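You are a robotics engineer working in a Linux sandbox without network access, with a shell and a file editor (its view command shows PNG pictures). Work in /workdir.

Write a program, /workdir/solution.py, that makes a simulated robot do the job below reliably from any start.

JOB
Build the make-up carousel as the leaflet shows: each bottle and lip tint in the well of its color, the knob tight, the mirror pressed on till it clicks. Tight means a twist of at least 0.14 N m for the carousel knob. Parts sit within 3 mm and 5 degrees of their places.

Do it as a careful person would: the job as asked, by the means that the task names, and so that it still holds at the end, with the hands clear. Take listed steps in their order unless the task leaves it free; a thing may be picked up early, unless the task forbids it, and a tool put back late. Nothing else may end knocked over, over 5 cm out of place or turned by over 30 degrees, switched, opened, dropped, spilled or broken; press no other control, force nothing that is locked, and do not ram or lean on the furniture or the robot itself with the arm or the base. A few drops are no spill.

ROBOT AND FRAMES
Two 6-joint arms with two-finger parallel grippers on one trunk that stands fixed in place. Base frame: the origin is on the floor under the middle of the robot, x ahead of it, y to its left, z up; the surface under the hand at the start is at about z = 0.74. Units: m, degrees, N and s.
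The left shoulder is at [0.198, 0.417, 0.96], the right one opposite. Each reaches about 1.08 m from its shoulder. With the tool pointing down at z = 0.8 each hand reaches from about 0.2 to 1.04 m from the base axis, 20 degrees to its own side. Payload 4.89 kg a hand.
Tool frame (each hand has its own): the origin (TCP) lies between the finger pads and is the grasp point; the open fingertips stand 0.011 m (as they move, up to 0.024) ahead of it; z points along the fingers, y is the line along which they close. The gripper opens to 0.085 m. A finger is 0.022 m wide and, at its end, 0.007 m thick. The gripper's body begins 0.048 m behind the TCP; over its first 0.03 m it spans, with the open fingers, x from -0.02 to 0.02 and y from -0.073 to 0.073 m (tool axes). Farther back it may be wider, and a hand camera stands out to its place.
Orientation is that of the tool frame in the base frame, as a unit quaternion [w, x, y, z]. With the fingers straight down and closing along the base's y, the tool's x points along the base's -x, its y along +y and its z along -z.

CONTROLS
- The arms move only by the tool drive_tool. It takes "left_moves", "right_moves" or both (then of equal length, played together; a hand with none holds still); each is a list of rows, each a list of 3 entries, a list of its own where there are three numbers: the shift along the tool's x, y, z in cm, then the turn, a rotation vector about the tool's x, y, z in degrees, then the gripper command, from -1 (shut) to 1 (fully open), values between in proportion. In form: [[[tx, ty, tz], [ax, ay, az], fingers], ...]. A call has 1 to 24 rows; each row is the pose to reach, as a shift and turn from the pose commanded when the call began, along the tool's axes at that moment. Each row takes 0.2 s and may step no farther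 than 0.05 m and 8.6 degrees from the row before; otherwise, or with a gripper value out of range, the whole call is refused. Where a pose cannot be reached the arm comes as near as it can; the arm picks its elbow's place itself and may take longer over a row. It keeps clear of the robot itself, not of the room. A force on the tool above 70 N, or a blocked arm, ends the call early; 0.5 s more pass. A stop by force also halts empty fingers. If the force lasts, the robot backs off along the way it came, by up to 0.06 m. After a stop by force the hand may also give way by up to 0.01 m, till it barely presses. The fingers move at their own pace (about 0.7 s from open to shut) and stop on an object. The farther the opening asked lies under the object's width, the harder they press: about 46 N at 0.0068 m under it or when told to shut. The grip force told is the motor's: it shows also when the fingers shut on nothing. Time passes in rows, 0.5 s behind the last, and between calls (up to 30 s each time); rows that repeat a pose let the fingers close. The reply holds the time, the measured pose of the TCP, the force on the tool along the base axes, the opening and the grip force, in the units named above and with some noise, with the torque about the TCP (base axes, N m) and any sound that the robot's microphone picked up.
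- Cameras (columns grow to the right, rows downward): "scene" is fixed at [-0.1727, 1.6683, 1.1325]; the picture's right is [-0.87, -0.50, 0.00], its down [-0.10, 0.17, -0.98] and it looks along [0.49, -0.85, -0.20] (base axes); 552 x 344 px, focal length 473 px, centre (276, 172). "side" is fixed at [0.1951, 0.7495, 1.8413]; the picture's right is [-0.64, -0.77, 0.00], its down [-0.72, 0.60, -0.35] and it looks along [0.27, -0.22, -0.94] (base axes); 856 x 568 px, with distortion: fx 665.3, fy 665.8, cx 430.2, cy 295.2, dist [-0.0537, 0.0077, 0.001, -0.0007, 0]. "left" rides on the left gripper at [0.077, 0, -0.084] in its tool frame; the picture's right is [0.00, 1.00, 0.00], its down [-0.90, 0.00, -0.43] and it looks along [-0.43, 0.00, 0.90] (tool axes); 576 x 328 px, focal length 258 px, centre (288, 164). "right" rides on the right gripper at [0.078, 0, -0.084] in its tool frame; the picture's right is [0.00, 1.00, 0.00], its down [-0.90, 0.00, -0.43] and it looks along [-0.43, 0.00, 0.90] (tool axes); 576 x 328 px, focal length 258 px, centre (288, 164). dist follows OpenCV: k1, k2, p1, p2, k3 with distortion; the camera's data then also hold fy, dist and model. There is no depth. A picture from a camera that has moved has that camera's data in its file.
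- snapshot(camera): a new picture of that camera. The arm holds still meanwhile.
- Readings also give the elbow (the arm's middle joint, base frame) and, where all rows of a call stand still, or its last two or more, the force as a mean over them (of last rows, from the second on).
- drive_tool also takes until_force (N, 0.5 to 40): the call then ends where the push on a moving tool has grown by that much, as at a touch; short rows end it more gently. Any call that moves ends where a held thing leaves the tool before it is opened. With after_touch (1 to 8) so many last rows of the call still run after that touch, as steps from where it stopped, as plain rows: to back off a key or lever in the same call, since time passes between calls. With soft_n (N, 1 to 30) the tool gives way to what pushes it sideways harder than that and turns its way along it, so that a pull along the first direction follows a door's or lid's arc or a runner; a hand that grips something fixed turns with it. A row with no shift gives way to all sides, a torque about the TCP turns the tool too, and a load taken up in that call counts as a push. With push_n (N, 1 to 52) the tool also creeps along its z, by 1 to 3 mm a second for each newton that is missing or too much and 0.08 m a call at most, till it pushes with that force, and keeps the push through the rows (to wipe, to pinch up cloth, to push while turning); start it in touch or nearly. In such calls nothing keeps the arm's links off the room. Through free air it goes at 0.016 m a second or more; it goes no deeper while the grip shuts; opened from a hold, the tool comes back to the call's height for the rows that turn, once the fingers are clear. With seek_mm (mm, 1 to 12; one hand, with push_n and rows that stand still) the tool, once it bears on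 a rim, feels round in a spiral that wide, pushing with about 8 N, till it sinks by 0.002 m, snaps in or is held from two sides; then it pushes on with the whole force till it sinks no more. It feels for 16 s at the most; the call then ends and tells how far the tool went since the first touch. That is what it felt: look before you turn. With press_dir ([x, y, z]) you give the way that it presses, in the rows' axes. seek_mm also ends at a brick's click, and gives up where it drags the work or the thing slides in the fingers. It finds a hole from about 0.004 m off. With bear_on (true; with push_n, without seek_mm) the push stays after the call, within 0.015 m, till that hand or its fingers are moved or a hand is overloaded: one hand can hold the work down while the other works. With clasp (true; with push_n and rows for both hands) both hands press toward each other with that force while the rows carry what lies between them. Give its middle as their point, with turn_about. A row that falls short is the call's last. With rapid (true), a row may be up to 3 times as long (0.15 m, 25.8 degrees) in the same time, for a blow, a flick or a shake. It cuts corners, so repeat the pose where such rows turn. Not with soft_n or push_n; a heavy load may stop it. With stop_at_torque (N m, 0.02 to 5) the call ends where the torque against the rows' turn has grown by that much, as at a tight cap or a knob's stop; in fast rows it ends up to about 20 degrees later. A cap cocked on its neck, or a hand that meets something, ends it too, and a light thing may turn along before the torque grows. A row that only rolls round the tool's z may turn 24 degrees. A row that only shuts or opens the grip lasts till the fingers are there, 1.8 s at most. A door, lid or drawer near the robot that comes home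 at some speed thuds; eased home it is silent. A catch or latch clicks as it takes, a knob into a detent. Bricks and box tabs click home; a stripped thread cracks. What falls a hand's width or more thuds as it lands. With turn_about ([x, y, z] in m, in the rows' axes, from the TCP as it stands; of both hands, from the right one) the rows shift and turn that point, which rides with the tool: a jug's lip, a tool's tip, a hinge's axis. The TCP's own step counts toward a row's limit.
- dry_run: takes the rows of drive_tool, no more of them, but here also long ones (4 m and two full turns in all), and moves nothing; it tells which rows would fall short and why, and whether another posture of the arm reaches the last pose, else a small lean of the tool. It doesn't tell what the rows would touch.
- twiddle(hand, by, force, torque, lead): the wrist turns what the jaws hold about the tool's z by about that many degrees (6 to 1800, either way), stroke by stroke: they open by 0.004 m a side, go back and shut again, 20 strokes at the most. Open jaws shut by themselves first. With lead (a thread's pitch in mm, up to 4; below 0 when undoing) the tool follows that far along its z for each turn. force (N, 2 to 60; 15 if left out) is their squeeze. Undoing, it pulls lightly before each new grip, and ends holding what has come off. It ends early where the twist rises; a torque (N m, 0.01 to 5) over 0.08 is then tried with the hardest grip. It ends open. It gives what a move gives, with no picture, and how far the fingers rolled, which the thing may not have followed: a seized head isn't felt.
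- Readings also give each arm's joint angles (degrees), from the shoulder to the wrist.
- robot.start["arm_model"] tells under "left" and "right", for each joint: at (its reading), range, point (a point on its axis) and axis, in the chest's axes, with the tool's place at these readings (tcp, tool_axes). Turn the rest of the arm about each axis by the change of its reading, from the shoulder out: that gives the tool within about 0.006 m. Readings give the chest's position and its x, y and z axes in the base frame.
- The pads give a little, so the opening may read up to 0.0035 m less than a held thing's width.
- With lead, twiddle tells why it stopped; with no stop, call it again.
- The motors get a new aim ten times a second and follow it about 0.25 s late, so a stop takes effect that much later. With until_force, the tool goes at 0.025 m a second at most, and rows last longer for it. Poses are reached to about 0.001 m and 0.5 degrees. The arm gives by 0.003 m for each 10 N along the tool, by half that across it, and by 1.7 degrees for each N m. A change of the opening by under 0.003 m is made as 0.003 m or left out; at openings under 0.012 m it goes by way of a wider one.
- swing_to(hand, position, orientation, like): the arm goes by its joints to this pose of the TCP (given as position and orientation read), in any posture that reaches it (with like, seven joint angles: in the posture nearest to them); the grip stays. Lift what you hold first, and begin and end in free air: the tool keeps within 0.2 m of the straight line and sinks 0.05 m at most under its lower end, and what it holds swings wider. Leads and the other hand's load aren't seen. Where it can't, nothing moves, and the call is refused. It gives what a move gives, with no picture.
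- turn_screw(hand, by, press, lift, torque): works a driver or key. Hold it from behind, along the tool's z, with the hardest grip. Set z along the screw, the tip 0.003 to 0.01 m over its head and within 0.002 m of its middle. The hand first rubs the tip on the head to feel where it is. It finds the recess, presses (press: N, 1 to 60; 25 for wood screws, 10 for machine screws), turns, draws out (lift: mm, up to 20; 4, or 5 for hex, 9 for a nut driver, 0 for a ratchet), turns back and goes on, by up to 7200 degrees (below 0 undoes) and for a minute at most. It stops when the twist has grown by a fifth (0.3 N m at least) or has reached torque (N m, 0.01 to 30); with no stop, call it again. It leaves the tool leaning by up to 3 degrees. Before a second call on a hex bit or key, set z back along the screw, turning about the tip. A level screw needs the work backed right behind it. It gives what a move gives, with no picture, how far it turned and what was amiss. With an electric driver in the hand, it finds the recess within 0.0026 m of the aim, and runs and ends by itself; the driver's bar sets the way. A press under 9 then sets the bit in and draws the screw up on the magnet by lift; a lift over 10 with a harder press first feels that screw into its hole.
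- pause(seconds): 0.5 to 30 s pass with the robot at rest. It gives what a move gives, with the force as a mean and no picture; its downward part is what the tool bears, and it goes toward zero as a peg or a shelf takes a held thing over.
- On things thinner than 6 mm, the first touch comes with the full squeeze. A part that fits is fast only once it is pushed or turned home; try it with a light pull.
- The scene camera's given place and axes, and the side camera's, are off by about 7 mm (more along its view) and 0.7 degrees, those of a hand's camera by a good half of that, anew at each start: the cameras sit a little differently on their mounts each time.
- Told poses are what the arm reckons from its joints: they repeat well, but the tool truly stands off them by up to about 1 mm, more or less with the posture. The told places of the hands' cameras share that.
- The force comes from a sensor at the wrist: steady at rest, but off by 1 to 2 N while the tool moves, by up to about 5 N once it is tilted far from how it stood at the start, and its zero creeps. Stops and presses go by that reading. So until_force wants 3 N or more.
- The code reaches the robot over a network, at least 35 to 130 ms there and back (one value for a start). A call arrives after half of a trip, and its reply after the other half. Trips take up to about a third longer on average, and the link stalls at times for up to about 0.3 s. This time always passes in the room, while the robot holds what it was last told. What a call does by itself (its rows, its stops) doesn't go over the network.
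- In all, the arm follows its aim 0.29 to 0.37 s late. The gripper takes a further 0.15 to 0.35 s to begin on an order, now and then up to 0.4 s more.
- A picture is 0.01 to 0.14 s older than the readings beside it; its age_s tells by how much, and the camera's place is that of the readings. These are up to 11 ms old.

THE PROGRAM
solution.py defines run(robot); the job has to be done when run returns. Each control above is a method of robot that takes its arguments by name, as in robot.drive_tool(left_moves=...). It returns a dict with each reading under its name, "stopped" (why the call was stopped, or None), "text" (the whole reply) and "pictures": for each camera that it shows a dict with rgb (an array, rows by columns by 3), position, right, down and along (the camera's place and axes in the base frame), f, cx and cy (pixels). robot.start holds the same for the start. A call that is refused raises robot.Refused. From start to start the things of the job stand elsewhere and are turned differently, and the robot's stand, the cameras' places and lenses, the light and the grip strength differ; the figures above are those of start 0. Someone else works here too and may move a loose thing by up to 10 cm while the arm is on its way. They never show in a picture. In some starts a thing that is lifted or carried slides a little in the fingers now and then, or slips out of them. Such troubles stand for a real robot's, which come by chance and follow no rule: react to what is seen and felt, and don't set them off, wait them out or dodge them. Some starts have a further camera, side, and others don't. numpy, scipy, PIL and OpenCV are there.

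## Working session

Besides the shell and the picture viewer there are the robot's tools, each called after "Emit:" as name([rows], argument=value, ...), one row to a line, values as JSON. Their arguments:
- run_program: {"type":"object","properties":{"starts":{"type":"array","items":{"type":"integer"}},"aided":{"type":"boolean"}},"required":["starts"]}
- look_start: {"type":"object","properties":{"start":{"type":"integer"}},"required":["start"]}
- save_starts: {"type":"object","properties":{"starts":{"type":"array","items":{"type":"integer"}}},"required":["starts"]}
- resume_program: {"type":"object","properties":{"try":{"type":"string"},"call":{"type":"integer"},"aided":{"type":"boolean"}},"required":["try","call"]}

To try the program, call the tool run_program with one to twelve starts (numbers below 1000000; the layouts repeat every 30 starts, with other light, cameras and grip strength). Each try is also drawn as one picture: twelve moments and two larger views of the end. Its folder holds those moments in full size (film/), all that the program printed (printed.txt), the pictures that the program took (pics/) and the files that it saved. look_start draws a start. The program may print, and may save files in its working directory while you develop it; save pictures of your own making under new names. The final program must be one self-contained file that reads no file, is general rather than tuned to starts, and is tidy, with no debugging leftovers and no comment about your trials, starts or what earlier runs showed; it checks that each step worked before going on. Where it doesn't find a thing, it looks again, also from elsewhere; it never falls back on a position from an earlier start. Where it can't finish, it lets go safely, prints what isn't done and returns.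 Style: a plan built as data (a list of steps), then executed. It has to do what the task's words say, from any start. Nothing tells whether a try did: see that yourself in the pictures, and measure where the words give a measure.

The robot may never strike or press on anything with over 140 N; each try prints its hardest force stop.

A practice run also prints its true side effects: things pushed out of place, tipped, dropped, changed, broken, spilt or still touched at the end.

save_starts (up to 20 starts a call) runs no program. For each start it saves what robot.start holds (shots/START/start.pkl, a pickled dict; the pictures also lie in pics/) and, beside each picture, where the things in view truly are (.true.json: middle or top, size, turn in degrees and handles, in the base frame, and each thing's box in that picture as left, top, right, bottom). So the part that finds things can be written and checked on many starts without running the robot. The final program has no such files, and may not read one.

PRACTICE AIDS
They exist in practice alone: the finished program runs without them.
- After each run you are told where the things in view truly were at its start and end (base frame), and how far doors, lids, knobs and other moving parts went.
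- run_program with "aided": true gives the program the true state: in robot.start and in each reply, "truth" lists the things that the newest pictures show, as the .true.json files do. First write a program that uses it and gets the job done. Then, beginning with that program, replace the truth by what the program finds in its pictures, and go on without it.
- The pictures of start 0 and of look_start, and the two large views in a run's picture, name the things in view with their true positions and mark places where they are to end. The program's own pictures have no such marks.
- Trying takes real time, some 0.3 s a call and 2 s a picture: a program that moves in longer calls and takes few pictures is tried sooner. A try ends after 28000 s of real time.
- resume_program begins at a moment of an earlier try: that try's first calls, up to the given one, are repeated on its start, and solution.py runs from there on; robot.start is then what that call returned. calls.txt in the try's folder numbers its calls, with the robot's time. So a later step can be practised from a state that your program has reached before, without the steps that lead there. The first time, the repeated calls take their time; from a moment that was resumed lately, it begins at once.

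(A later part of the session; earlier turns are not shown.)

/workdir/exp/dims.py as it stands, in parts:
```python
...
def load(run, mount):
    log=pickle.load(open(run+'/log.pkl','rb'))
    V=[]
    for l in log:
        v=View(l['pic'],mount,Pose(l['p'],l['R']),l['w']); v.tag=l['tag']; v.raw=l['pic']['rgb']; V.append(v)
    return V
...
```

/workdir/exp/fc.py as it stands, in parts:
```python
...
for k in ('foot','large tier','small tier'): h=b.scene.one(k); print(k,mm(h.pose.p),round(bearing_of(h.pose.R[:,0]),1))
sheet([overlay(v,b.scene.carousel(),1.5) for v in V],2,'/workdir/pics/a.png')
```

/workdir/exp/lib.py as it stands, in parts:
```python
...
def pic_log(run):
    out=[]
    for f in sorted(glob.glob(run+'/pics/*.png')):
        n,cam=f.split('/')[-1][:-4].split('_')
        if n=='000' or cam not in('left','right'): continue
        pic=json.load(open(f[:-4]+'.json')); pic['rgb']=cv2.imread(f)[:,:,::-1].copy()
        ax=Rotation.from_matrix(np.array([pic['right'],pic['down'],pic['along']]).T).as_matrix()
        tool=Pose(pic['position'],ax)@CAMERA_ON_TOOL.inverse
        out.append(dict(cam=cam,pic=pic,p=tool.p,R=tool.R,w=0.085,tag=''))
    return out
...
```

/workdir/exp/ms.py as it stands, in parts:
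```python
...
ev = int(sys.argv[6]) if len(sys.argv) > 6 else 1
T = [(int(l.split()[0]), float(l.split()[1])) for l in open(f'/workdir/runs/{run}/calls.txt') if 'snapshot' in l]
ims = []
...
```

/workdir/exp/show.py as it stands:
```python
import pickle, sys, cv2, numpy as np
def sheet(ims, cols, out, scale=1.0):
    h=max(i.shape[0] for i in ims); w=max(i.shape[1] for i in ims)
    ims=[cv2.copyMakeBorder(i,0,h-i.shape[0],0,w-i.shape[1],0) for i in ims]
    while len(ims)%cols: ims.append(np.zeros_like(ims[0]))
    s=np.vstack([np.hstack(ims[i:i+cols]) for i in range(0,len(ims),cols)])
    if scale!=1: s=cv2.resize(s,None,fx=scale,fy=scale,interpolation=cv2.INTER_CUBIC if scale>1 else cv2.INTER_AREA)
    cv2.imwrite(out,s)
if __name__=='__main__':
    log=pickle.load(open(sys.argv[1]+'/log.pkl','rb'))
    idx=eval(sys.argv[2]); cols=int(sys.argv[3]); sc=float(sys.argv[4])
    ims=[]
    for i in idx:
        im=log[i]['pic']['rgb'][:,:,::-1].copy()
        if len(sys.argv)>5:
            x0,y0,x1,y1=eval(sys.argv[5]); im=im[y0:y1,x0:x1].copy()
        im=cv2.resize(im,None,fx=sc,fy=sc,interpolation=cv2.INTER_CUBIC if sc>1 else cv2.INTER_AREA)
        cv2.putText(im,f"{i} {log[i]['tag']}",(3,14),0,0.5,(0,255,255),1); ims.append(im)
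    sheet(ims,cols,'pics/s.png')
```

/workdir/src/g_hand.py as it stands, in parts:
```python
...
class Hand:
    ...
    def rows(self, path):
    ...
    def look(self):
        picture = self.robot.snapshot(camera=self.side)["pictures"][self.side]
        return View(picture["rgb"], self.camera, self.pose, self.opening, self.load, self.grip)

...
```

Emit:
run_program(starts=[150,151,152,153,154,155,156,157,158,159])

```text
start 150: the program ran to its end; ended at 1511 s after 921 calls; force stops 0; side effects: none; picture: runs/050_start150/film.png
truly, at the start (base frame, m): carousel foot middle [0.484, 0.51, 0.829], turned -90.0 degrees; turntable bearing middle [0.34, 0.683, 0.752], turned 145.0 degrees; large carousel tier middle [0.495, 0.815, 0.765], turned 176.0 degrees; carousel divider middle [0.455, 0.165, 0.773], turned -90.0 degrees; carousel divider middle [0.491, 0.165, 0.773], turned -90.0 degrees; carousel divider middle [0.527, 0.165, 0.773], turned -90.0 degrees; carousel divider middle [0.563, 0.165, 0.773], turned -90.0 degrees; red nail lacquer middle [0.367, 0.375, 0.779], turned -21.0 degrees; teal nail lacquer middle [0.314, 0.765, 0.779], turned -95.0 degrees; yellow nail lacquer middle [0.446, 0.351, 0.779], turned 84.0 degrees; blue nail lacquer middle [0.335, 0.834, 0.779], turned 4.0 degrees; carousel spacer middle [0.336, 0.26, 0.771], turned -168.0 degrees; small carousel tier middle [0.534, 0.33, 0.767], turned -90.0 degrees; pink lip tint middle [0.306, 0.167, 0.781], turned -139.0 degrees; orange lip tint middle [0.369, 0.583, 0.781], turned 164.0 degrees; purple lip tint middle [0.274, 0.58, 0.773], turned -145.0 degrees
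truly, at the end (base frame, m): carousel foot middle [0.484, 0.509, 0.829], turned -91.0 degrees; turntable bearing middle [0.484, 0.509, 0.772], turned 114.0 degrees; large carousel tier middle [0.484, 0.51, 0.794], turned 179.0 degrees; carousel divider middle [0.428, 0.511, 0.807], turned -1.0 degrees; carousel divider middle [0.483, 0.452, 0.807], turned 89.0 degrees; carousel divider middle [0.542, 0.509, 0.807], turned -1.0 degrees; carousel divider middle [0.485, 0.566, 0.807], turned -91.0 degrees; red nail lacquer middle [0.437, 0.465, 0.813], turned -7.0 degrees; teal nail lacquer middle [0.529, 0.463, 0.813], turned -155.0 degrees; yellow nail lacquer middle [0.531, 0.555, 0.813], turned 99.0 degrees; blue nail lacquer middle [0.439, 0.557, 0.813], turned -58.0 degrees; carousel spacer middle [0.484, 0.509, 0.834], turned 111.0 degrees; small carousel tier middle [0.484, 0.509, 0.876], turned 179.0 degrees; pink lip tint middle [0.445, 0.51, 0.895], turned -94.0 degrees; orange lip tint middle [0.484, 0.471, 0.895], turned -151.0 degrees; purple lip tint middle [0.522, 0.509, 0.895], turned -175.0 degrees
The knob is tight at 0.22 N m.
The carousel is built, and the mirror has clicked.

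start 151: the program ran to its end; ended at 1440 s after 899 calls; force stops 0; side effects: none; picture: runs/050_start151/film.png
truly, at the start (base frame, m): carousel foot middle [0.774, 0.16, 0.829], turned -135.0 degrees; turntable bearing middle [0.735, 0.388, 0.752], turned -163.0 degrees; large carousel tier middle [0.95, 0.315, 0.765], turned -135.0 degrees; carousel divider middle [0.509, -0.064, 0.773], turned -135.0 degrees; carousel divider middle [0.535, -0.089, 0.773], turned -135.0 degrees; carousel divider middle [0.56, -0.115, 0.773], turned -135.0 degrees; carousel divider middle [0.585, -0.14, 0.773], turned -135.0 degrees; red nail lacquer middle [0.675, 0.244, 0.779], turned 154.0 degrees; teal nail lacquer middle [0.887, 0.516, 0.779], turned 167.0 degrees; yellow nail lacquer middle [0.716, 0.283, 0.779], turned -133.0 degrees; blue nail lacquer middle [0.876, 0.439, 0.779], turned -135.0 degrees; carousel spacer middle [0.561, 0.006, 0.771], turned -160.0 degrees; small carousel tier middle [0.682, -0.003, 0.767], turned -135.0 degrees; pink lip tint middle [0.387, 0.017, 0.781], turned 138.0 degrees; orange lip tint middle [0.615, 0.273, 0.781], turned 146.0 degrees; purple lip tint middle [0.438, 0.074, 0.781], turned -111.0 degrees
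truly, at the end (base frame, m): carousel foot middle [0.772, 0.159, 0.829], turned -136.0 degrees; turntable bearing middle [0.772, 0.159, 0.772], turned -174.0 degrees; large carousel tier middle [0.772, 0.159, 0.794], turned -124.0 degrees; carousel divider middle [0.74, 0.113, 0.807], turned -124.0 degrees; carousel divider middle [0.819, 0.127, 0.807], turned 146.0 degrees; carousel divider middle [0.804, 0.206, 0.807], turned 56.0 degrees; carousel divider middle [0.725, 0.191, 0.807], turned 146.0 degrees; red nail lacquer middle [0.783, 0.095, 0.813], turned 136.0 degrees; teal nail lacquer middle [0.835, 0.171, 0.813], turned 146.0 degrees; yellow nail lacquer middle [0.759, 0.223, 0.813], turned -152.0 degrees; blue nail lacquer middle [0.708, 0.147, 0.813], turned -164.0 degrees; carousel spacer middle [0.772, 0.159, 0.834], turned -116.0 degrees; small carousel tier middle [0.771, 0.159, 0.876], turned -125.0 degrees; pink lip tint middle [0.75, 0.127, 0.895], turned -152.0 degrees; orange lip tint middle [0.803, 0.137, 0.895], turned 126.0 degrees; purple lip tint middle [0.793, 0.19, 0.895], turned -24.0 degrees
Trying again: the fingers have missed the bearing.
Trying again: the small tier has slipped out of the fingers.
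The knob is tight at 0.24 N m.
The carousel is built, and the mirror has clicked.

start 152: the program ran to its end; ended at 1440 s after 867 calls; force stops 0; side effects: none; picture: runs/050_start152/film.png
truly, at the start (base frame, m): carousel foot middle [0.774, -0.052, 0.829], turned -135.0 degrees; turntable bearing middle [0.721, 0.139, 0.752], turned 104.0 degrees; large carousel tier middle [0.95, 0.103, 0.765], turned -135.0 degrees; carousel divider middle [0.509, -0.276, 0.773], turned -135.0 degrees; carousel divider middle [0.535, -0.301, 0.773], turned -135.0 degrees; carousel divider middle [0.56, -0.327, 0.773], turned -135.0 degrees; carousel divider middle [0.585, -0.352, 0.773], turned -135.0 degrees; red nail lacquer middle [0.617, 0.066, 0.779], turned -177.0 degrees; teal nail lacquer middle [0.836, 0.267, 0.779], turned 142.0 degrees; yellow nail lacquer middle [0.518, -0.042, 0.779], turned 142.0 degrees; blue nail lacquer middle [0.948, 0.283, 0.779], turned -61.0 degrees; carousel spacer middle [0.595, -0.032, 0.771], turned -103.0 degrees; small carousel tier middle [0.66, -0.185, 0.767], turned 135.0 degrees; pink lip tint middle [0.537, 0.008, 0.773], turned 105.0 degrees; orange lip tint middle [0.697, 0.078, 0.781], turned -144.0 degrees; purple lip tint middle [0.68, 0.026, 0.781], turned 50.0 degrees
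truly, at the end (base frame, m): carousel foot middle [0.774, -0.052, 0.829], turned -135.0 degrees; turntable bearing middle [0.774, -0.052, 0.772], turned 127.0 degrees; large carousel tier middle [0.774, -0.052, 0.794], turned -129.0 degrees; carousel divider middle [0.739, -0.096, 0.807], turned 51.0 degrees; carousel divider middle [0.819, -0.088, 0.807], turned -38.0 degrees; carousel divider middle [0.81, -0.007, 0.807], turned -129.0 degrees; carousel divider middle [0.73, -0.016, 0.807], turned 141.0 degrees; red nail lacquer middle [0.781, -0.117, 0.813], turned 158.0 degrees; teal nail lacquer middle [0.839, -0.045, 0.813], turned 117.0 degrees; yellow nail lacquer middle [0.768, 0.013, 0.813], turned 147.0 degrees; blue nail lacquer middle [0.71, -0.059, 0.813], turned -84.0 degrees; carousel spacer middle [0.774, -0.052, 0.834], turned -67.0 degrees; small carousel tier middle [0.774, -0.052, 0.876], turned -129.0 degrees; pink lip tint middle [0.751, -0.082, 0.895], turned 172.0 degrees; orange lip tint middle [0.804, -0.076, 0.895], turned -124.0 degrees; purple lip tint middle [0.798, -0.023, 0.895], turned 101.0 degrees
The knob is tight at 0.22 N m.
The carousel is built, and the mirror has clicked.

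start 153: the program ran to its end; ended at 1391 s after 827 calls; force stops 0; side effects: none; picture: runs/050_start153/film.png
truly, at the start (base frame, m): carousel foot middle [0.484, 0.46, 0.829], turned -90.0 degrees; turntable bearing middle [0.304, 0.601, 0.752], turned -18.0 degrees; large carousel tier middle [0.499, 0.695, 0.765], turned -90.0 degrees; carousel divider middle [0.455, 0.115, 0.773], turned -90.0 degrees; carousel divider middle [0.491, 0.115, 0.773], turned -90.0 degrees; carousel divider middle [0.527, 0.115, 0.773], turned -90.0 degrees; carousel divider middle [0.563, 0.115, 0.773], turned -90.0 degrees; red nail lacquer middle [0.326, 0.348, 0.779], turned -33.0 degrees; teal nail lacquer middle [0.297, 0.677, 0.779], turned 103.0 degrees; yellow nail lacquer middle [0.368, 0.221, 0.779], turned -43.0 degrees; blue nail lacquer middle [0.338, 0.78, 0.779], turned -176.0 degrees; carousel spacer middle [0.422, 0.21, 0.771], turned -176.0 degrees; small carousel tier middle [0.534, 0.28, 0.767], turned -90.0 degrees; pink lip tint middle [0.349, 0.411, 0.781], turned -149.0 degrees; orange lip tint middle [0.289, 0.418, 0.781], turned -59.0 degrees; purple lip tint middle [0.373, 0.589, 0.781], turned 74.0 degrees
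truly, at the end (base frame, m): carousel foot middle [0.484, 0.46, 0.829], turned -90.0 degrees; turntable bearing middle [0.484, 0.46, 0.772], turned -38.0 degrees; large carousel tier middle [0.485, 0.46, 0.794], turned -89.0 degrees; carousel divider middle [0.486, 0.402, 0.807], turned 91.0 degrees; carousel divider middle [0.542, 0.461, 0.807], turned 1.0 degrees; carousel divider middle [0.484, 0.517, 0.807], turned -89.0 degrees; carousel divider middle [0.428, 0.458, 0.807], turned -179.0 degrees; red nail lacquer middle [0.531, 0.414, 0.813], turned -32.0 degrees; teal nail lacquer middle [0.529, 0.507, 0.813], turned 59.0 degrees; yellow nail lacquer middle [0.439, 0.505, 0.813], turned -12.0 degrees; blue nail lacquer middle [0.439, 0.414, 0.813], turned 125.0 degrees; carousel spacer middle [0.484, 0.46, 0.834], turned -146.0 degrees; small carousel tier middle [0.484, 0.46, 0.876], turned -89.0 degrees; pink lip tint middle [0.485, 0.422, 0.895], turned -73.0 degrees; orange lip tint middle [0.523, 0.461, 0.895], turned -58.0 degrees; purple lip tint middle [0.483, 0.498, 0.895], turned 120.0 degrees
The knob is tight at 0.23 N m.
The carousel is built, and the mirror has clicked.

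start 154: the program ran to its end; ended at 1409 s after 838 calls; force stops 0; side effects: none; picture: runs/050_start154/film.png
truly, at the start (base frame, m): carousel foot middle [0.745, 0.026, 0.829], turned 85.0 degrees; turntable bearing middle [0.767, 0.216, 0.752], turned -135.0 degrees; large carousel tier middle [0.95, 0.174, 0.765], turned -135.0 degrees; carousel divider middle [0.509, -0.205, 0.773], turned -135.0 degrees; carousel divider middle [0.535, -0.231, 0.773], turned -135.0 degrees; carousel divider middle [0.56, -0.256, 0.773], turned -135.0 degrees; carousel divider middle [0.585, -0.281, 0.773], turned -135.0 degrees; red nail lacquer middle [0.525, -0.021, 0.779], turned -62.0 degrees; teal nail lacquer middle [0.853, 0.262, 0.779], turned 90.0 degrees; yellow nail lacquer middle [0.566, 0.091, 0.779], turned -4.0 degrees; blue nail lacquer middle [0.858, 0.322, 0.779], turned 134.0 degrees; carousel spacer middle [0.407, -0.074, 0.771], turned 168.0 degrees; small carousel tier middle [0.647, -0.166, 0.767], turned -34.0 degrees; pink lip tint middle [0.576, -0.001, 0.781], turned 10.0 degrees; orange lip tint middle [0.626, 0.105, 0.781], turned 60.0 degrees; purple lip tint middle [0.603, 0.145, 0.773], turned 33.0 degrees
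truly, at the end (base frame, m): carousel foot middle [0.744, 0.027, 0.829], turned 85.0 degrees; turntable bearing middle [0.744, 0.027, 0.772], turned -170.0 degrees; large carousel tier middle [0.745, 0.027, 0.794], turned -129.0 degrees; carousel divider middle [0.709, -0.017, 0.807], turned -129.0 degrees; carousel divider middle [0.789, -0.008, 0.807], turned 141.0 degrees; carousel divider middle [0.78, 0.071, 0.807], turned 51.0 degrees; carousel divider middle [0.7, 0.063, 0.807], turned -39.0 degrees; red nail lacquer middle [0.752, -0.038, 0.813], turned -56.0 degrees; teal nail lacquer middle [0.809, 0.034, 0.813], turned 68.0 degrees; yellow nail lacquer middle [0.737, 0.091, 0.813], turned -12.0 degrees; blue nail lacquer middle [0.68, 0.019, 0.813], turned 110.0 degrees; carousel spacer middle [0.744, 0.027, 0.834], turned -157.0 degrees; small carousel tier middle [0.744, 0.027, 0.876], turned -127.0 degrees; pink lip tint middle [0.721, -0.004, 0.895], turned 81.0 degrees; orange lip tint middle [0.774, 0.004, 0.895], turned 52.0 degrees; purple lip tint middle [0.767, 0.057, 0.895], turned 85.0 degrees
The knob is tight at 0.22 N m.
The carousel is built, and the mirror has clicked.

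start 155: the program ran to its end; ended at 1374 s after 866 calls; force stops 0; side effects: none; picture: runs/050_start155/film.png
truly, at the start (base frame, m): carousel foot middle [0.774, -0.047, 0.829], turned -135.0 degrees; turntable bearing middle [0.754, 0.125, 0.752], turned -67.0 degrees; large carousel tier middle [0.951, 0.108, 0.765], turned -135.0 degrees; carousel divider middle [0.509, -0.27, 0.773], turned -135.0 degrees; carousel divider middle [0.534, -0.296, 0.773], turned -135.0 degrees; carousel divider middle [0.56, -0.321, 0.773], turned -135.0 degrees; carousel divider middle [0.585, -0.347, 0.773], turned -135.0 degrees; red nail lacquer middle [0.528, -0.059, 0.779], turned 161.0 degrees; teal nail lacquer middle [0.844, 0.17, 0.779], turned 138.0 degrees; yellow nail lacquer middle [0.489, -0.114, 0.779], turned 77.0 degrees; blue nail lacquer middle [0.888, 0.259, 0.779], turned 69.0 degrees; carousel spacer middle [0.571, 0.078, 0.752], turned -137.0 degrees; small carousel tier middle [0.681, -0.21, 0.767], turned -135.0 degrees; pink lip tint middle [0.407, -0.175, 0.781], turned 12.0 degrees; orange lip tint middle [0.624, -0.089, 0.781], turned 123.0 degrees; purple lip tint middle [0.692, 0.095, 0.781], turned -143.0 degrees
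truly, at the end (base frame, m): carousel foot middle [0.774, -0.048, 0.829], turned -135.0 degrees; turntable bearing middle [0.774, -0.048, 0.772], turned -84.0 degrees; large carousel tier middle [0.773, -0.048, 0.794], turned -136.0 degrees; carousel divider middle [0.734, -0.089, 0.807], turned 44.0 degrees; carousel divider middle [0.813, -0.089, 0.807], turned -45.0 degrees; carousel divider middle [0.814, -0.008, 0.807], turned -136.0 degrees; carousel divider middle [0.734, -0.008, 0.807], turned 135.0 degrees; red nail lacquer middle [0.772, -0.113, 0.813], turned 146.0 degrees; teal nail lacquer middle [0.838, -0.049, 0.813], turned 123.0 degrees; yellow nail lacquer middle [0.774, 0.017, 0.813], turned 92.0 degrees; blue nail lacquer middle [0.709, -0.047, 0.813], turned 39.0 degrees; carousel spacer middle [0.773, -0.047, 0.834], turned 127.0 degrees; small carousel tier middle [0.774, -0.048, 0.876], turned -135.0 degrees; pink lip tint middle [0.746, -0.075, 0.895], turned 87.0 degrees; orange lip tint middle [0.8, -0.075, 0.895], turned 123.0 degrees; purple lip tint middle [0.801, -0.022, 0.895], turned -99.0 degrees
The knob is tight at 0.25 N m.
The carousel is built, and the mirror has clicked.

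start 156: the program ran to its end; ended at 1465 s after 880 calls; force stops 0; side effects: none; picture: runs/050_start156/film.png
truly, at the start (base frame, m): carousel foot middle [0.774, -0.052, 0.829], turned -135.0 degrees; turntable bearing middle [0.748, 0.122, 0.752], turned -36.0 degrees; large carousel tier middle [0.95, 0.103, 0.765], turned -135.0 degrees; carousel divider middle [0.509, -0.276, 0.773], turned -135.0 degrees; carousel divider middle [0.535, -0.301, 0.773], turned -135.0 degrees; carousel divider middle [0.56, -0.327, 0.773], turned -135.0 degrees; carousel divider middle [0.585, -0.352, 0.773], turned -135.0 degrees; red nail lacquer middle [0.646, -0.09, 0.779], turned -42.0 degrees; teal nail lacquer middle [0.777, 0.227, 0.779], turned 168.0 degrees; yellow nail lacquer middle [0.645, 0.099, 0.779], turned -143.0 degrees; blue nail lacquer middle [0.849, 0.206, 0.779], turned -138.0 degrees; carousel spacer middle [0.593, 0.033, 0.771], turned -30.0 degrees; small carousel tier middle [0.648, -0.252, 0.767], turned 164.0 degrees; pink lip tint middle [0.486, -0.165, 0.781], turned -40.0 degrees; orange lip tint middle [0.533, 0.047, 0.749], turned -143.0 degrees; purple lip tint middle [0.462, -0.114, 0.781], turned 150.0 degrees
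truly, at the end (base frame, m): carousel foot middle [0.774, -0.052, 0.829], turned -136.0 degrees; turntable bearing middle [0.774, -0.052, 0.772], turned -66.0 degrees; large carousel tier middle [0.773, -0.052, 0.794], turned -137.0 degrees; carousel divider middle [0.732, -0.091, 0.807], turned 43.0 degrees; carousel divider middle [0.812, -0.093, 0.807], turned -47.0 degrees; carousel divider middle [0.814, -0.013, 0.807], turned -137.0 degrees; carousel divider middle [0.734, -0.01, 0.807], turned 133.0 degrees; red nail lacquer middle [0.771, -0.117, 0.813], turned -59.0 degrees; teal nail lacquer middle [0.839, -0.054, 0.813], turned 137.0 degrees; yellow nail lacquer middle [0.776, 0.014, 0.813], turned -158.0 degrees; blue nail lacquer middle [0.708, -0.05, 0.813], turned -169.0 degrees; carousel spacer middle [0.773, -0.052, 0.834], turned 3.0 degrees; small carousel tier middle [0.774, -0.052, 0.876], turned -137.0 degrees; pink lip tint middle [0.746, -0.078, 0.895], turned 34.0 degrees; orange lip tint middle [0.8, -0.079, 0.895], turned -166.0 degrees; purple lip tint middle [0.802, -0.025, 0.895], turned -122.0 degrees
The knob is tight at 0.21 N m.
The carousel is built, and the mirror has clicked.

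start 157: the program ran to its end; ended at 1456 s after 941 calls; force stops 0; side effects: none; picture: runs/050_start157/film.png
truly, at the start (base frame, m): carousel foot middle [0.809, 0.054, 0.829], turned -135.0 degrees; turntable bearing middle [0.782, 0.314, 0.752], turned -51.0 degrees; large carousel tier middle [0.986, 0.209, 0.765], turned -135.0 degrees; carousel divider middle [0.544, -0.17, 0.773], turned -135.0 degrees; carousel divider middle [0.57, -0.195, 0.773], turned -135.0 degrees; carousel divider middle [0.595, -0.221, 0.773], turned -135.0 degrees; carousel divider middle [0.621, -0.246, 0.773], turned -135.0 degrees; red nail lacquer middle [0.741, 0.16, 0.779], turned -92.0 degrees; teal nail lacquer middle [0.887, 0.381, 0.779], turned 5.0 degrees; yellow nail lacquer middle [0.66, 0.139, 0.779], turned 19.0 degrees; blue nail lacquer middle [1.007, 0.362, 0.779], turned 64.0 degrees; carousel spacer middle [0.461, -0.049, 0.771], turned -48.0 degrees; small carousel tier middle [0.717, -0.109, 0.767], turned -135.0 degrees; pink lip tint middle [0.553, 0.14, 0.749], turned 47.0 degrees; orange lip tint middle [0.739, 0.255, 0.781], turned 127.0 degrees; purple lip tint middle [0.515, -0.026, 0.781], turned -169.0 degrees
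truly, at the end (base frame, m): carousel foot middle [0.809, 0.054, 0.829], turned -135.0 degrees; turntable bearing middle [0.809, 0.054, 0.772], turned 69.0 degrees; large carousel tier middle [0.808, 0.054, 0.794], turned -135.0 degrees; carousel divider middle [0.767, 0.014, 0.807], turned -135.0 degrees; carousel divider middle [0.848, 0.014, 0.807], turned -45.0 degrees; carousel divider middle [0.849, 0.094, 0.807], turned 45.0 degrees; carousel divider middle [0.768, 0.095, 0.807], turned 135.0 degrees; red nail lacquer middle [0.808, -0.011, 0.813], turned -94.0 degrees; teal nail lacquer middle [0.874, 0.053, 0.813], turned -8.0 degrees; yellow nail lacquer middle [0.808, 0.119, 0.813], turned 5.0 degrees; blue nail lacquer middle [0.744, 0.054, 0.813], turned 48.0 degrees; carousel spacer middle [0.808, 0.054, 0.834], turned -22.0 degrees; small carousel tier middle [0.809, 0.054, 0.876], turned -134.0 degrees; pink lip tint middle [0.783, 0.027, 0.895], turned -134.0 degrees; orange lip tint middle [0.837, 0.027, 0.895], turned 99.0 degrees; purple lip tint middle [0.835, 0.081, 0.895], turned -89.0 degrees
Trying again: the divider has slipped out of the fingers.
Trying again: the knob has slipped out of the fingers.
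The knob is tight at 0.23 N m.
The carousel is built, and the mirror has clicked.

start 158: the program ran to its end; ended at 1606 s after 903 calls; force stops 0; side effects: none; picture: runs/050_start158/film.png
truly, at the start (base frame, m): carousel foot middle [0.434, 0.51, 0.829], turned -90.0 degrees; turntable bearing middle [0.302, 0.636, 0.752], turned 8.0 degrees; large carousel tier middle [0.449, 0.745, 0.765], turned -90.0 degrees; carousel divider middle [0.405, 0.165, 0.773], turned -90.0 degrees; carousel divider middle [0.441, 0.165, 0.773], turned -90.0 degrees; carousel divider middle [0.477, 0.165, 0.773], turned -90.0 degrees; carousel divider middle [0.513, 0.165, 0.773], turned -90.0 degrees; red nail lacquer middle [0.288, 0.491, 0.779], turned 134.0 degrees; teal nail lacquer middle [0.261, 0.8, 0.779], turned -142.0 degrees; yellow nail lacquer middle [0.246, 0.224, 0.779], turned 90.0 degrees; blue nail lacquer middle [0.28, 0.871, 0.779], turned 157.0 degrees; carousel spacer middle [0.196, 0.402, 0.752], turned 85.0 degrees; small carousel tier middle [0.495, 0.342, 0.767], turned -105.0 degrees; pink lip tint middle [0.357, 0.253, 0.781], turned 83.0 degrees; orange lip tint middle [0.248, 0.576, 0.781], turned -178.0 degrees; purple lip tint middle [0.358, 0.342, 0.781], turned 102.0 degrees
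truly, at the end (base frame, m): carousel foot middle [0.434, 0.51, 0.829], turned -91.0 degrees; turntable bearing middle [0.434, 0.51, 0.772], turned -8.0 degrees; large carousel tier middle [0.433, 0.51, 0.794], turned -88.0 degrees; carousel divider middle [0.436, 0.453, 0.807], turned 92.0 degrees; carousel divider middle [0.49, 0.513, 0.807], turned 2.0 degrees; carousel divider middle [0.431, 0.567, 0.807], turned -88.0 degrees; carousel divider middle [0.376, 0.508, 0.807], turned 2.0 degrees; red nail lacquer middle [0.481, 0.466, 0.813], turned 121.0 degrees; teal nail lacquer middle [0.477, 0.558, 0.813], turned 175.0 degrees; yellow nail lacquer middle [0.385, 0.553, 0.813], turned 167.0 degrees; blue nail lacquer middle [0.389, 0.463, 0.813], turned 113.0 degrees; carousel spacer middle [0.433, 0.51, 0.834], turned -23.0 degrees; small carousel tier middle [0.433, 0.51, 0.876], turned -90.0 degrees; pink lip tint middle [0.433, 0.472, 0.895], turned 158.0 degrees; orange lip tint middle [0.472, 0.509, 0.895], turned 137.0 degrees; purple lip tint middle [0.433, 0.548, 0.895], turned 162.0 degrees
The knob is tight at 0.25 N m.
The carousel is built, and the mirror has clicked.

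start 159: the program ran to its end; ended at 1376 s after 835 calls; force stops 0; side effects: none; picture: runs/050_start159/film.png
truly, at the start (base frame, m): carousel foot middle [0.758, 0.175, 0.829], turned 114.0 degrees; turntable bearing middle [0.767, 0.358, 0.752], turned -135.0 degrees; large carousel tier middle [0.95, 0.315, 0.765], turned -135.0 degrees; carousel divider middle [0.509, -0.064, 0.773], turned -135.0 degrees; carousel divider middle [0.535, -0.089, 0.773], turned -135.0 degrees; carousel divider middle [0.56, -0.115, 0.773], turned -135.0 degrees; carousel divider middle [0.585, -0.14, 0.773], turned -135.0 degrees; red nail lacquer middle [0.584, 0.137, 0.779], turned -4.0 degrees; teal nail lacquer middle [0.784, 0.422, 0.779], turned 2.0 degrees; yellow nail lacquer middle [0.523, 0.151, 0.779], turned 129.0 degrees; blue nail lacquer middle [0.844, 0.445, 0.779], turned -99.0 degrees; carousel spacer middle [0.583, 0.308, 0.752], turned 45.0 degrees; small carousel tier middle [0.637, -0.025, 0.767], turned -24.0 degrees; pink lip tint middle [0.596, 0.19, 0.781], turned 77.0 degrees; orange lip tint middle [0.451, 0.168, 0.749], turned 38.0 degrees; purple lip tint middle [0.673, 0.328, 0.781], turned -3.0 degrees
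truly, at the end (base frame, m): carousel foot middle [0.758, 0.175, 0.829], turned 114.0 degrees; turntable bearing middle [0.758, 0.175, 0.772], turned -174.0 degrees; large carousel tier middle [0.758, 0.176, 0.794], turned -136.0 degrees; carousel divider middle [0.717, 0.136, 0.807], turned -136.0 degrees; carousel divider middle [0.797, 0.135, 0.807], turned -46.0 degrees; carousel divider middle [0.799, 0.216, 0.807], turned 44.0 degrees; carousel divider middle [0.718, 0.216, 0.807], turned 135.0 degrees; red nail lacquer middle [0.757, 0.111, 0.813], turned -19.0 degrees; teal nail lacquer middle [0.823, 0.175, 0.813], turned -30.0 degrees; yellow nail lacquer middle [0.759, 0.24, 0.813], turned 113.0 degrees; blue nail lacquer middle [0.693, 0.177, 0.813], turned -130.0 degrees; carousel spacer middle [0.758, 0.175, 0.834], turned 142.0 degrees; small carousel tier middle [0.759, 0.175, 0.876], turned -138.0 degrees; pink lip tint middle [0.731, 0.15, 0.895], turned 120.0 degrees; orange lip tint middle [0.784, 0.146, 0.895], turned -17.0 degrees; purple lip tint middle [0.787, 0.201, 0.895], turned 40.0 degrees
The knob is tight at 0.22 N m.
The carousel is built, and the mirror has clicked.
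```

```bash
cd /workdir; ls runs/050_start150/film runs/050_start150/pics | head -20; python3 - <<'E'
import cv2,glob
for f in sorted(glob.glob('/workdir/runs/050_start150/film/*'))[-2:]: print(f,cv2.imread(f).shape)
E
cat runs/050_start150/pics/000_scene.json
```

```text
runs/050_start150/film:
00_0s.png
01_49s.png
02_112s.png
03_182s.png
04_256s.png
05_358s.png
06_499s.png
07_690s.png
08_905s.png
09_1115s.png
10_1312s.png
11_1511s.png

runs/050_start150/pics:
000_left.json
000_left.png
000_right.json
000_right.png
000_scene.json
/workdir/runs/050_start150/film/10_1312s.png (400, 640, 3)
/workdir/runs/050_start150/film/11_1511s.png (400, 640, 3)
{"position": [0.2029, 1.4036, 1.1525], "right": [-0.9786, -0.206, 0.0], "down": [-0.0636, 0.3021, -0.9512], "along": [0.1959, -0.9308, -0.3087], "f": 472.6, "cx": 276.0, "cy": 172.0, "age_s": 0.027}
```

```bash
cd /workdir/exp && cat > fin.py <<'E'
# usage: fin.py RUN -> last film frames, and hand pictures near the end
import cv2,glob,sys,numpy as np
from show import sheet
ims=[]
for d in sorted(glob.glob('/workdir/runs/%s_*'%sys.argv[1])):
    im=cv2.imread(sorted(glob.glob(d+'/film/*'))[-1]); im=cv2.resize(im,None,fx=.62,fy=.62,interpolation=cv2.INTER_AREA)
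    cv2.putText(im,d[-3:],(3,14),0,0.5,(0,255,255),1); ims.append(im)
sheet(ims,4,'/workdir/pics/a.png')
E
python3 fin.py 050
```

```text
(no output)
```

View /workdir/pics/a.png

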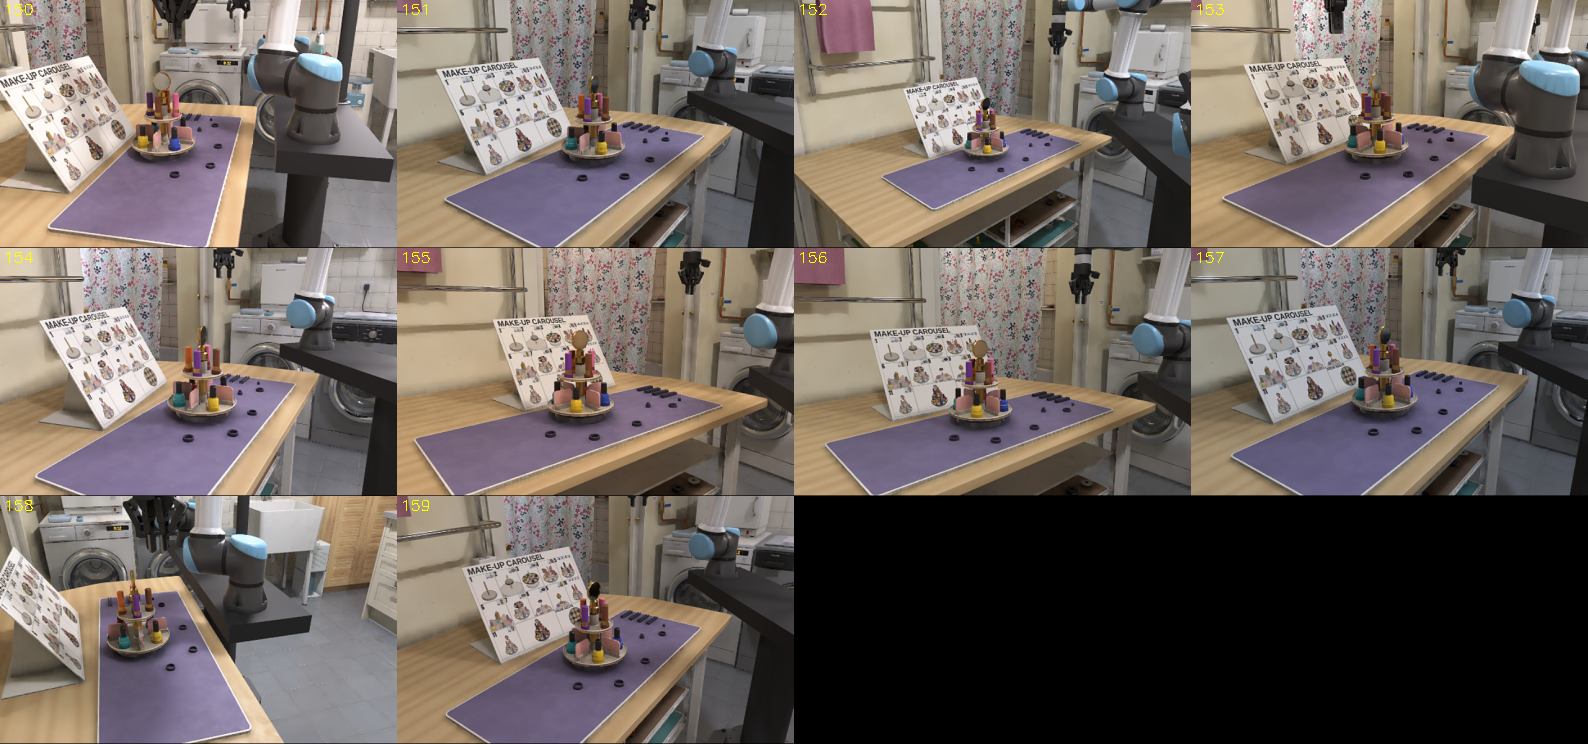

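```bash
cd /workdir/exp && cat > fin2.py <<'E'
# usage: fin2.py RUN "{start:(x,y)}" -> crops: washer before the knob, carousel after the knob, tints before the mirror
import cv2,glob,sys,json,re,numpy as np
from show import sheet
XY=eval(sys.argv[2]); rows=[[],[],[]]
for d in sorted(glob.glob('/workdir/runs/%s_*'%sys.argv[1])):
    s=int(d.split('start')[-1]); x,y=XY[s]
    calls=[l.split() for l in open(d+'/calls.txt') if l[0].isdigit()]
    ts=np.array([float(c[1]) for c in calls if c[3]=='snapshot'])
    fs=[f for f in sorted(glob.glob(d+'/pics/*.png'),key=lambda f:int(f.split('/')[-1].split('_')[0])) if f.endswith(('left.png','right.png')) and '/000_' not in f][-len(ts):]
    gaps=np.diff(ts)*(ts[1:]>600); k=int(gaps.argmax())
    def crop(i,z,r):
        J=json.load(open(fs[i][:-4]+'.json')); v=np.array([x,y,z])-J['position']; dz=v@J['along']
        if dz<0.03: return None
        u,w=J['cx']+J['f']*(v@J['right'])/dz,J['cy']+J['f']*(v@J['down'])/dz; R=J['f']*r/dz
        if not(R*.7<u<576-R*.7 and R*.6<w<328-R*.6): return None
        sc=150/R; im=cv2.warpAffine(cv2.imread(fs[i]),np.array([[sc,0,150-sc*u],[0,sc,150-sc*w]]),(300,300),flags=cv2.INTER_CUBIC)
        im=(255*(im/255.)**.75).astype(np.uint8); cv2.putText(im,str(s),(3,14),0,0.5,(0,255,255),1); return im
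    first=lambda idx,z,r: next((c for c in (crop(i,z,r) for i in idx) if c is not None),np.zeros((300,300,3),np.uint8))
    rows[0].append(first([k-2,k-3,k-4],.897,.03)); rows[1].append(first([k+2,k+1,k+3],.83,.11)); rows[2].append(first([len(fs)-3,len(fs)-4,len(fs)-5],.885,.075))
for i,r in enumerate(rows): sheet(r,5,'/workdir/pics/f%d.png'%i)
E
python3 fin2.py 050 "{150:(.484,.509),151:(.772,.159),152:(.774,-.052),153:(.484,.46),154:(.744,.027),155:(.774,-.048),156:(.774,-.052),157:(.809,.054),158:(.434,.51),159:(.758,.175)}"
```

```text
(no output)
```

View /workdir/pics/f0.png

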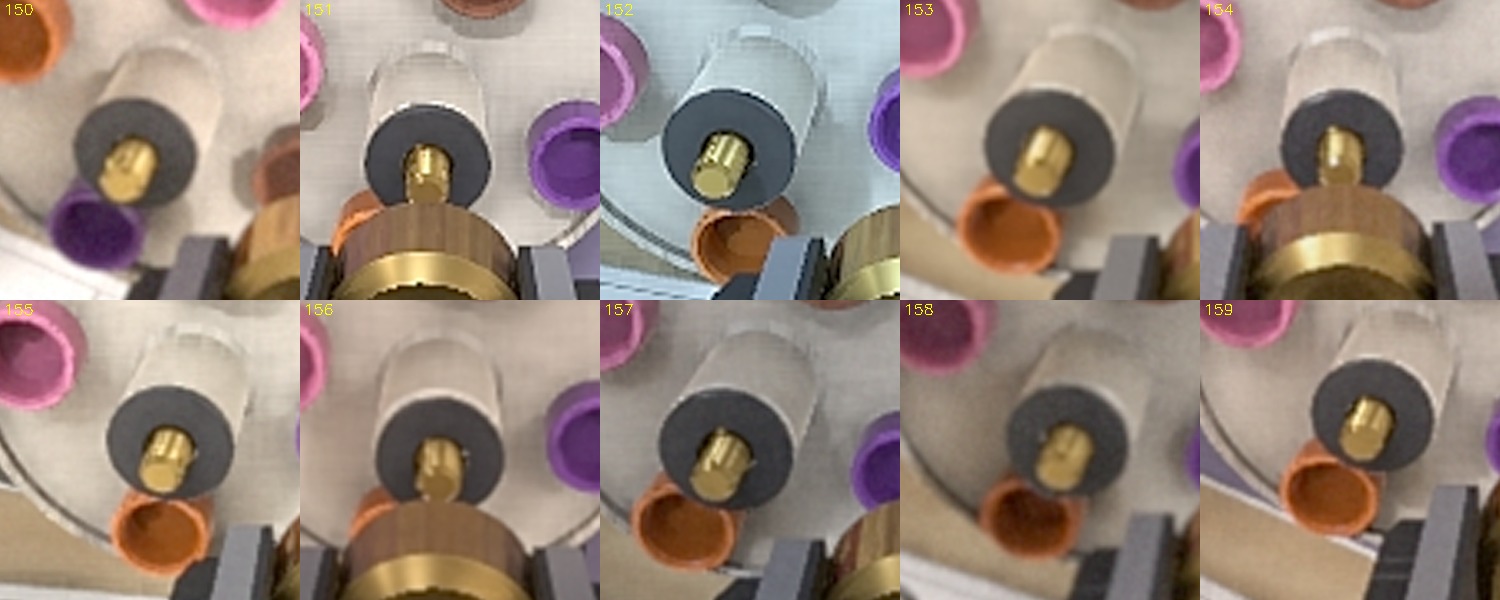

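View /workdir/pics/f1.png

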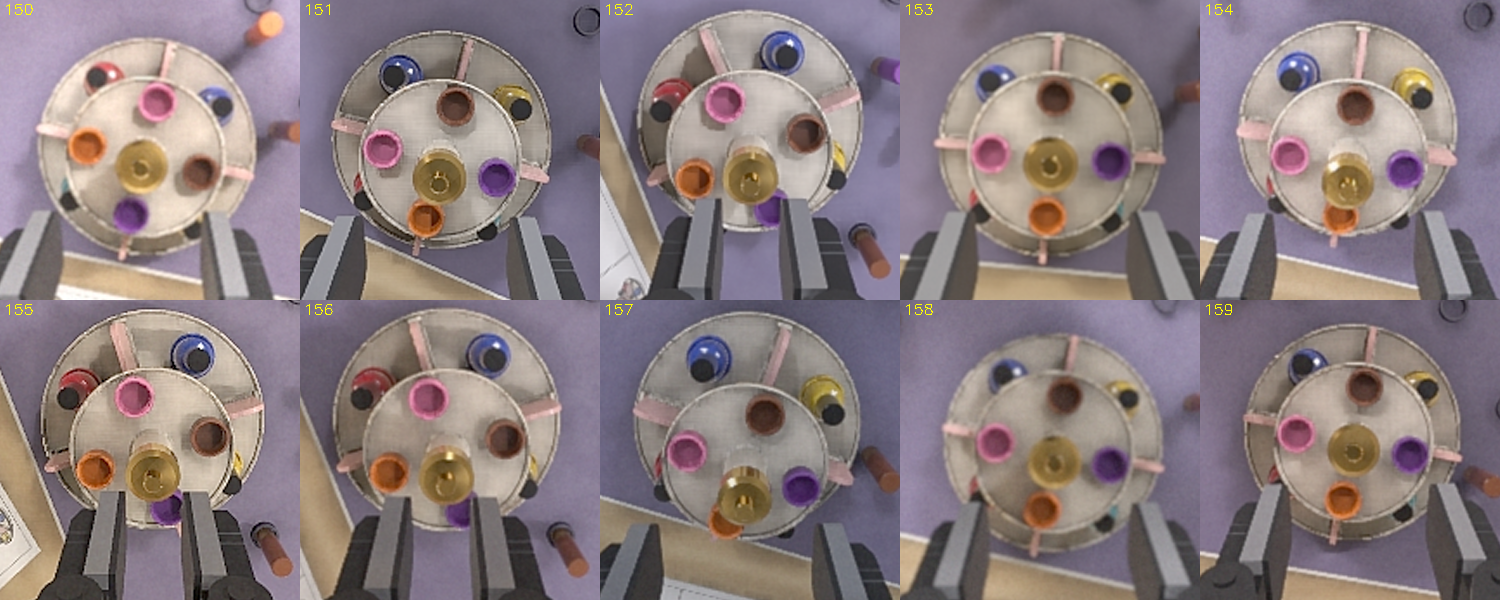

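View /workdir/pics/f2.png

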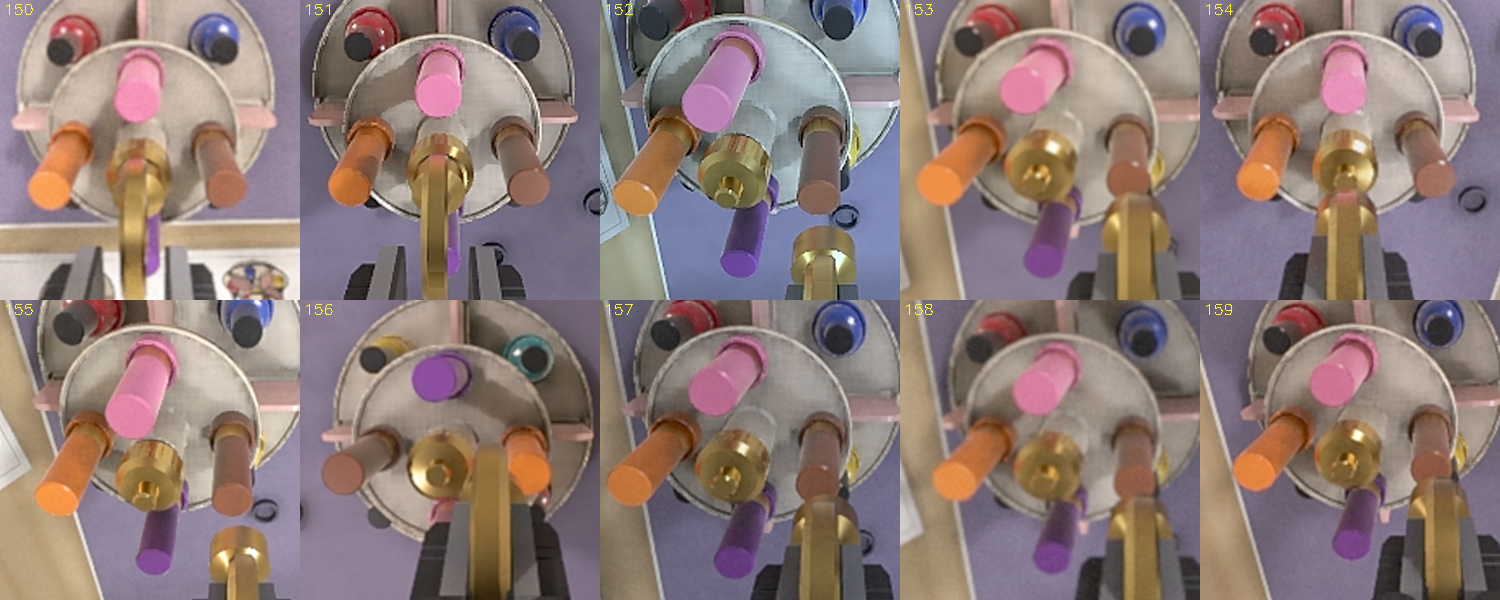

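```bash
cd /workdir; cmp solution.py old/solution_050.py && echo same
```

```text
same
```

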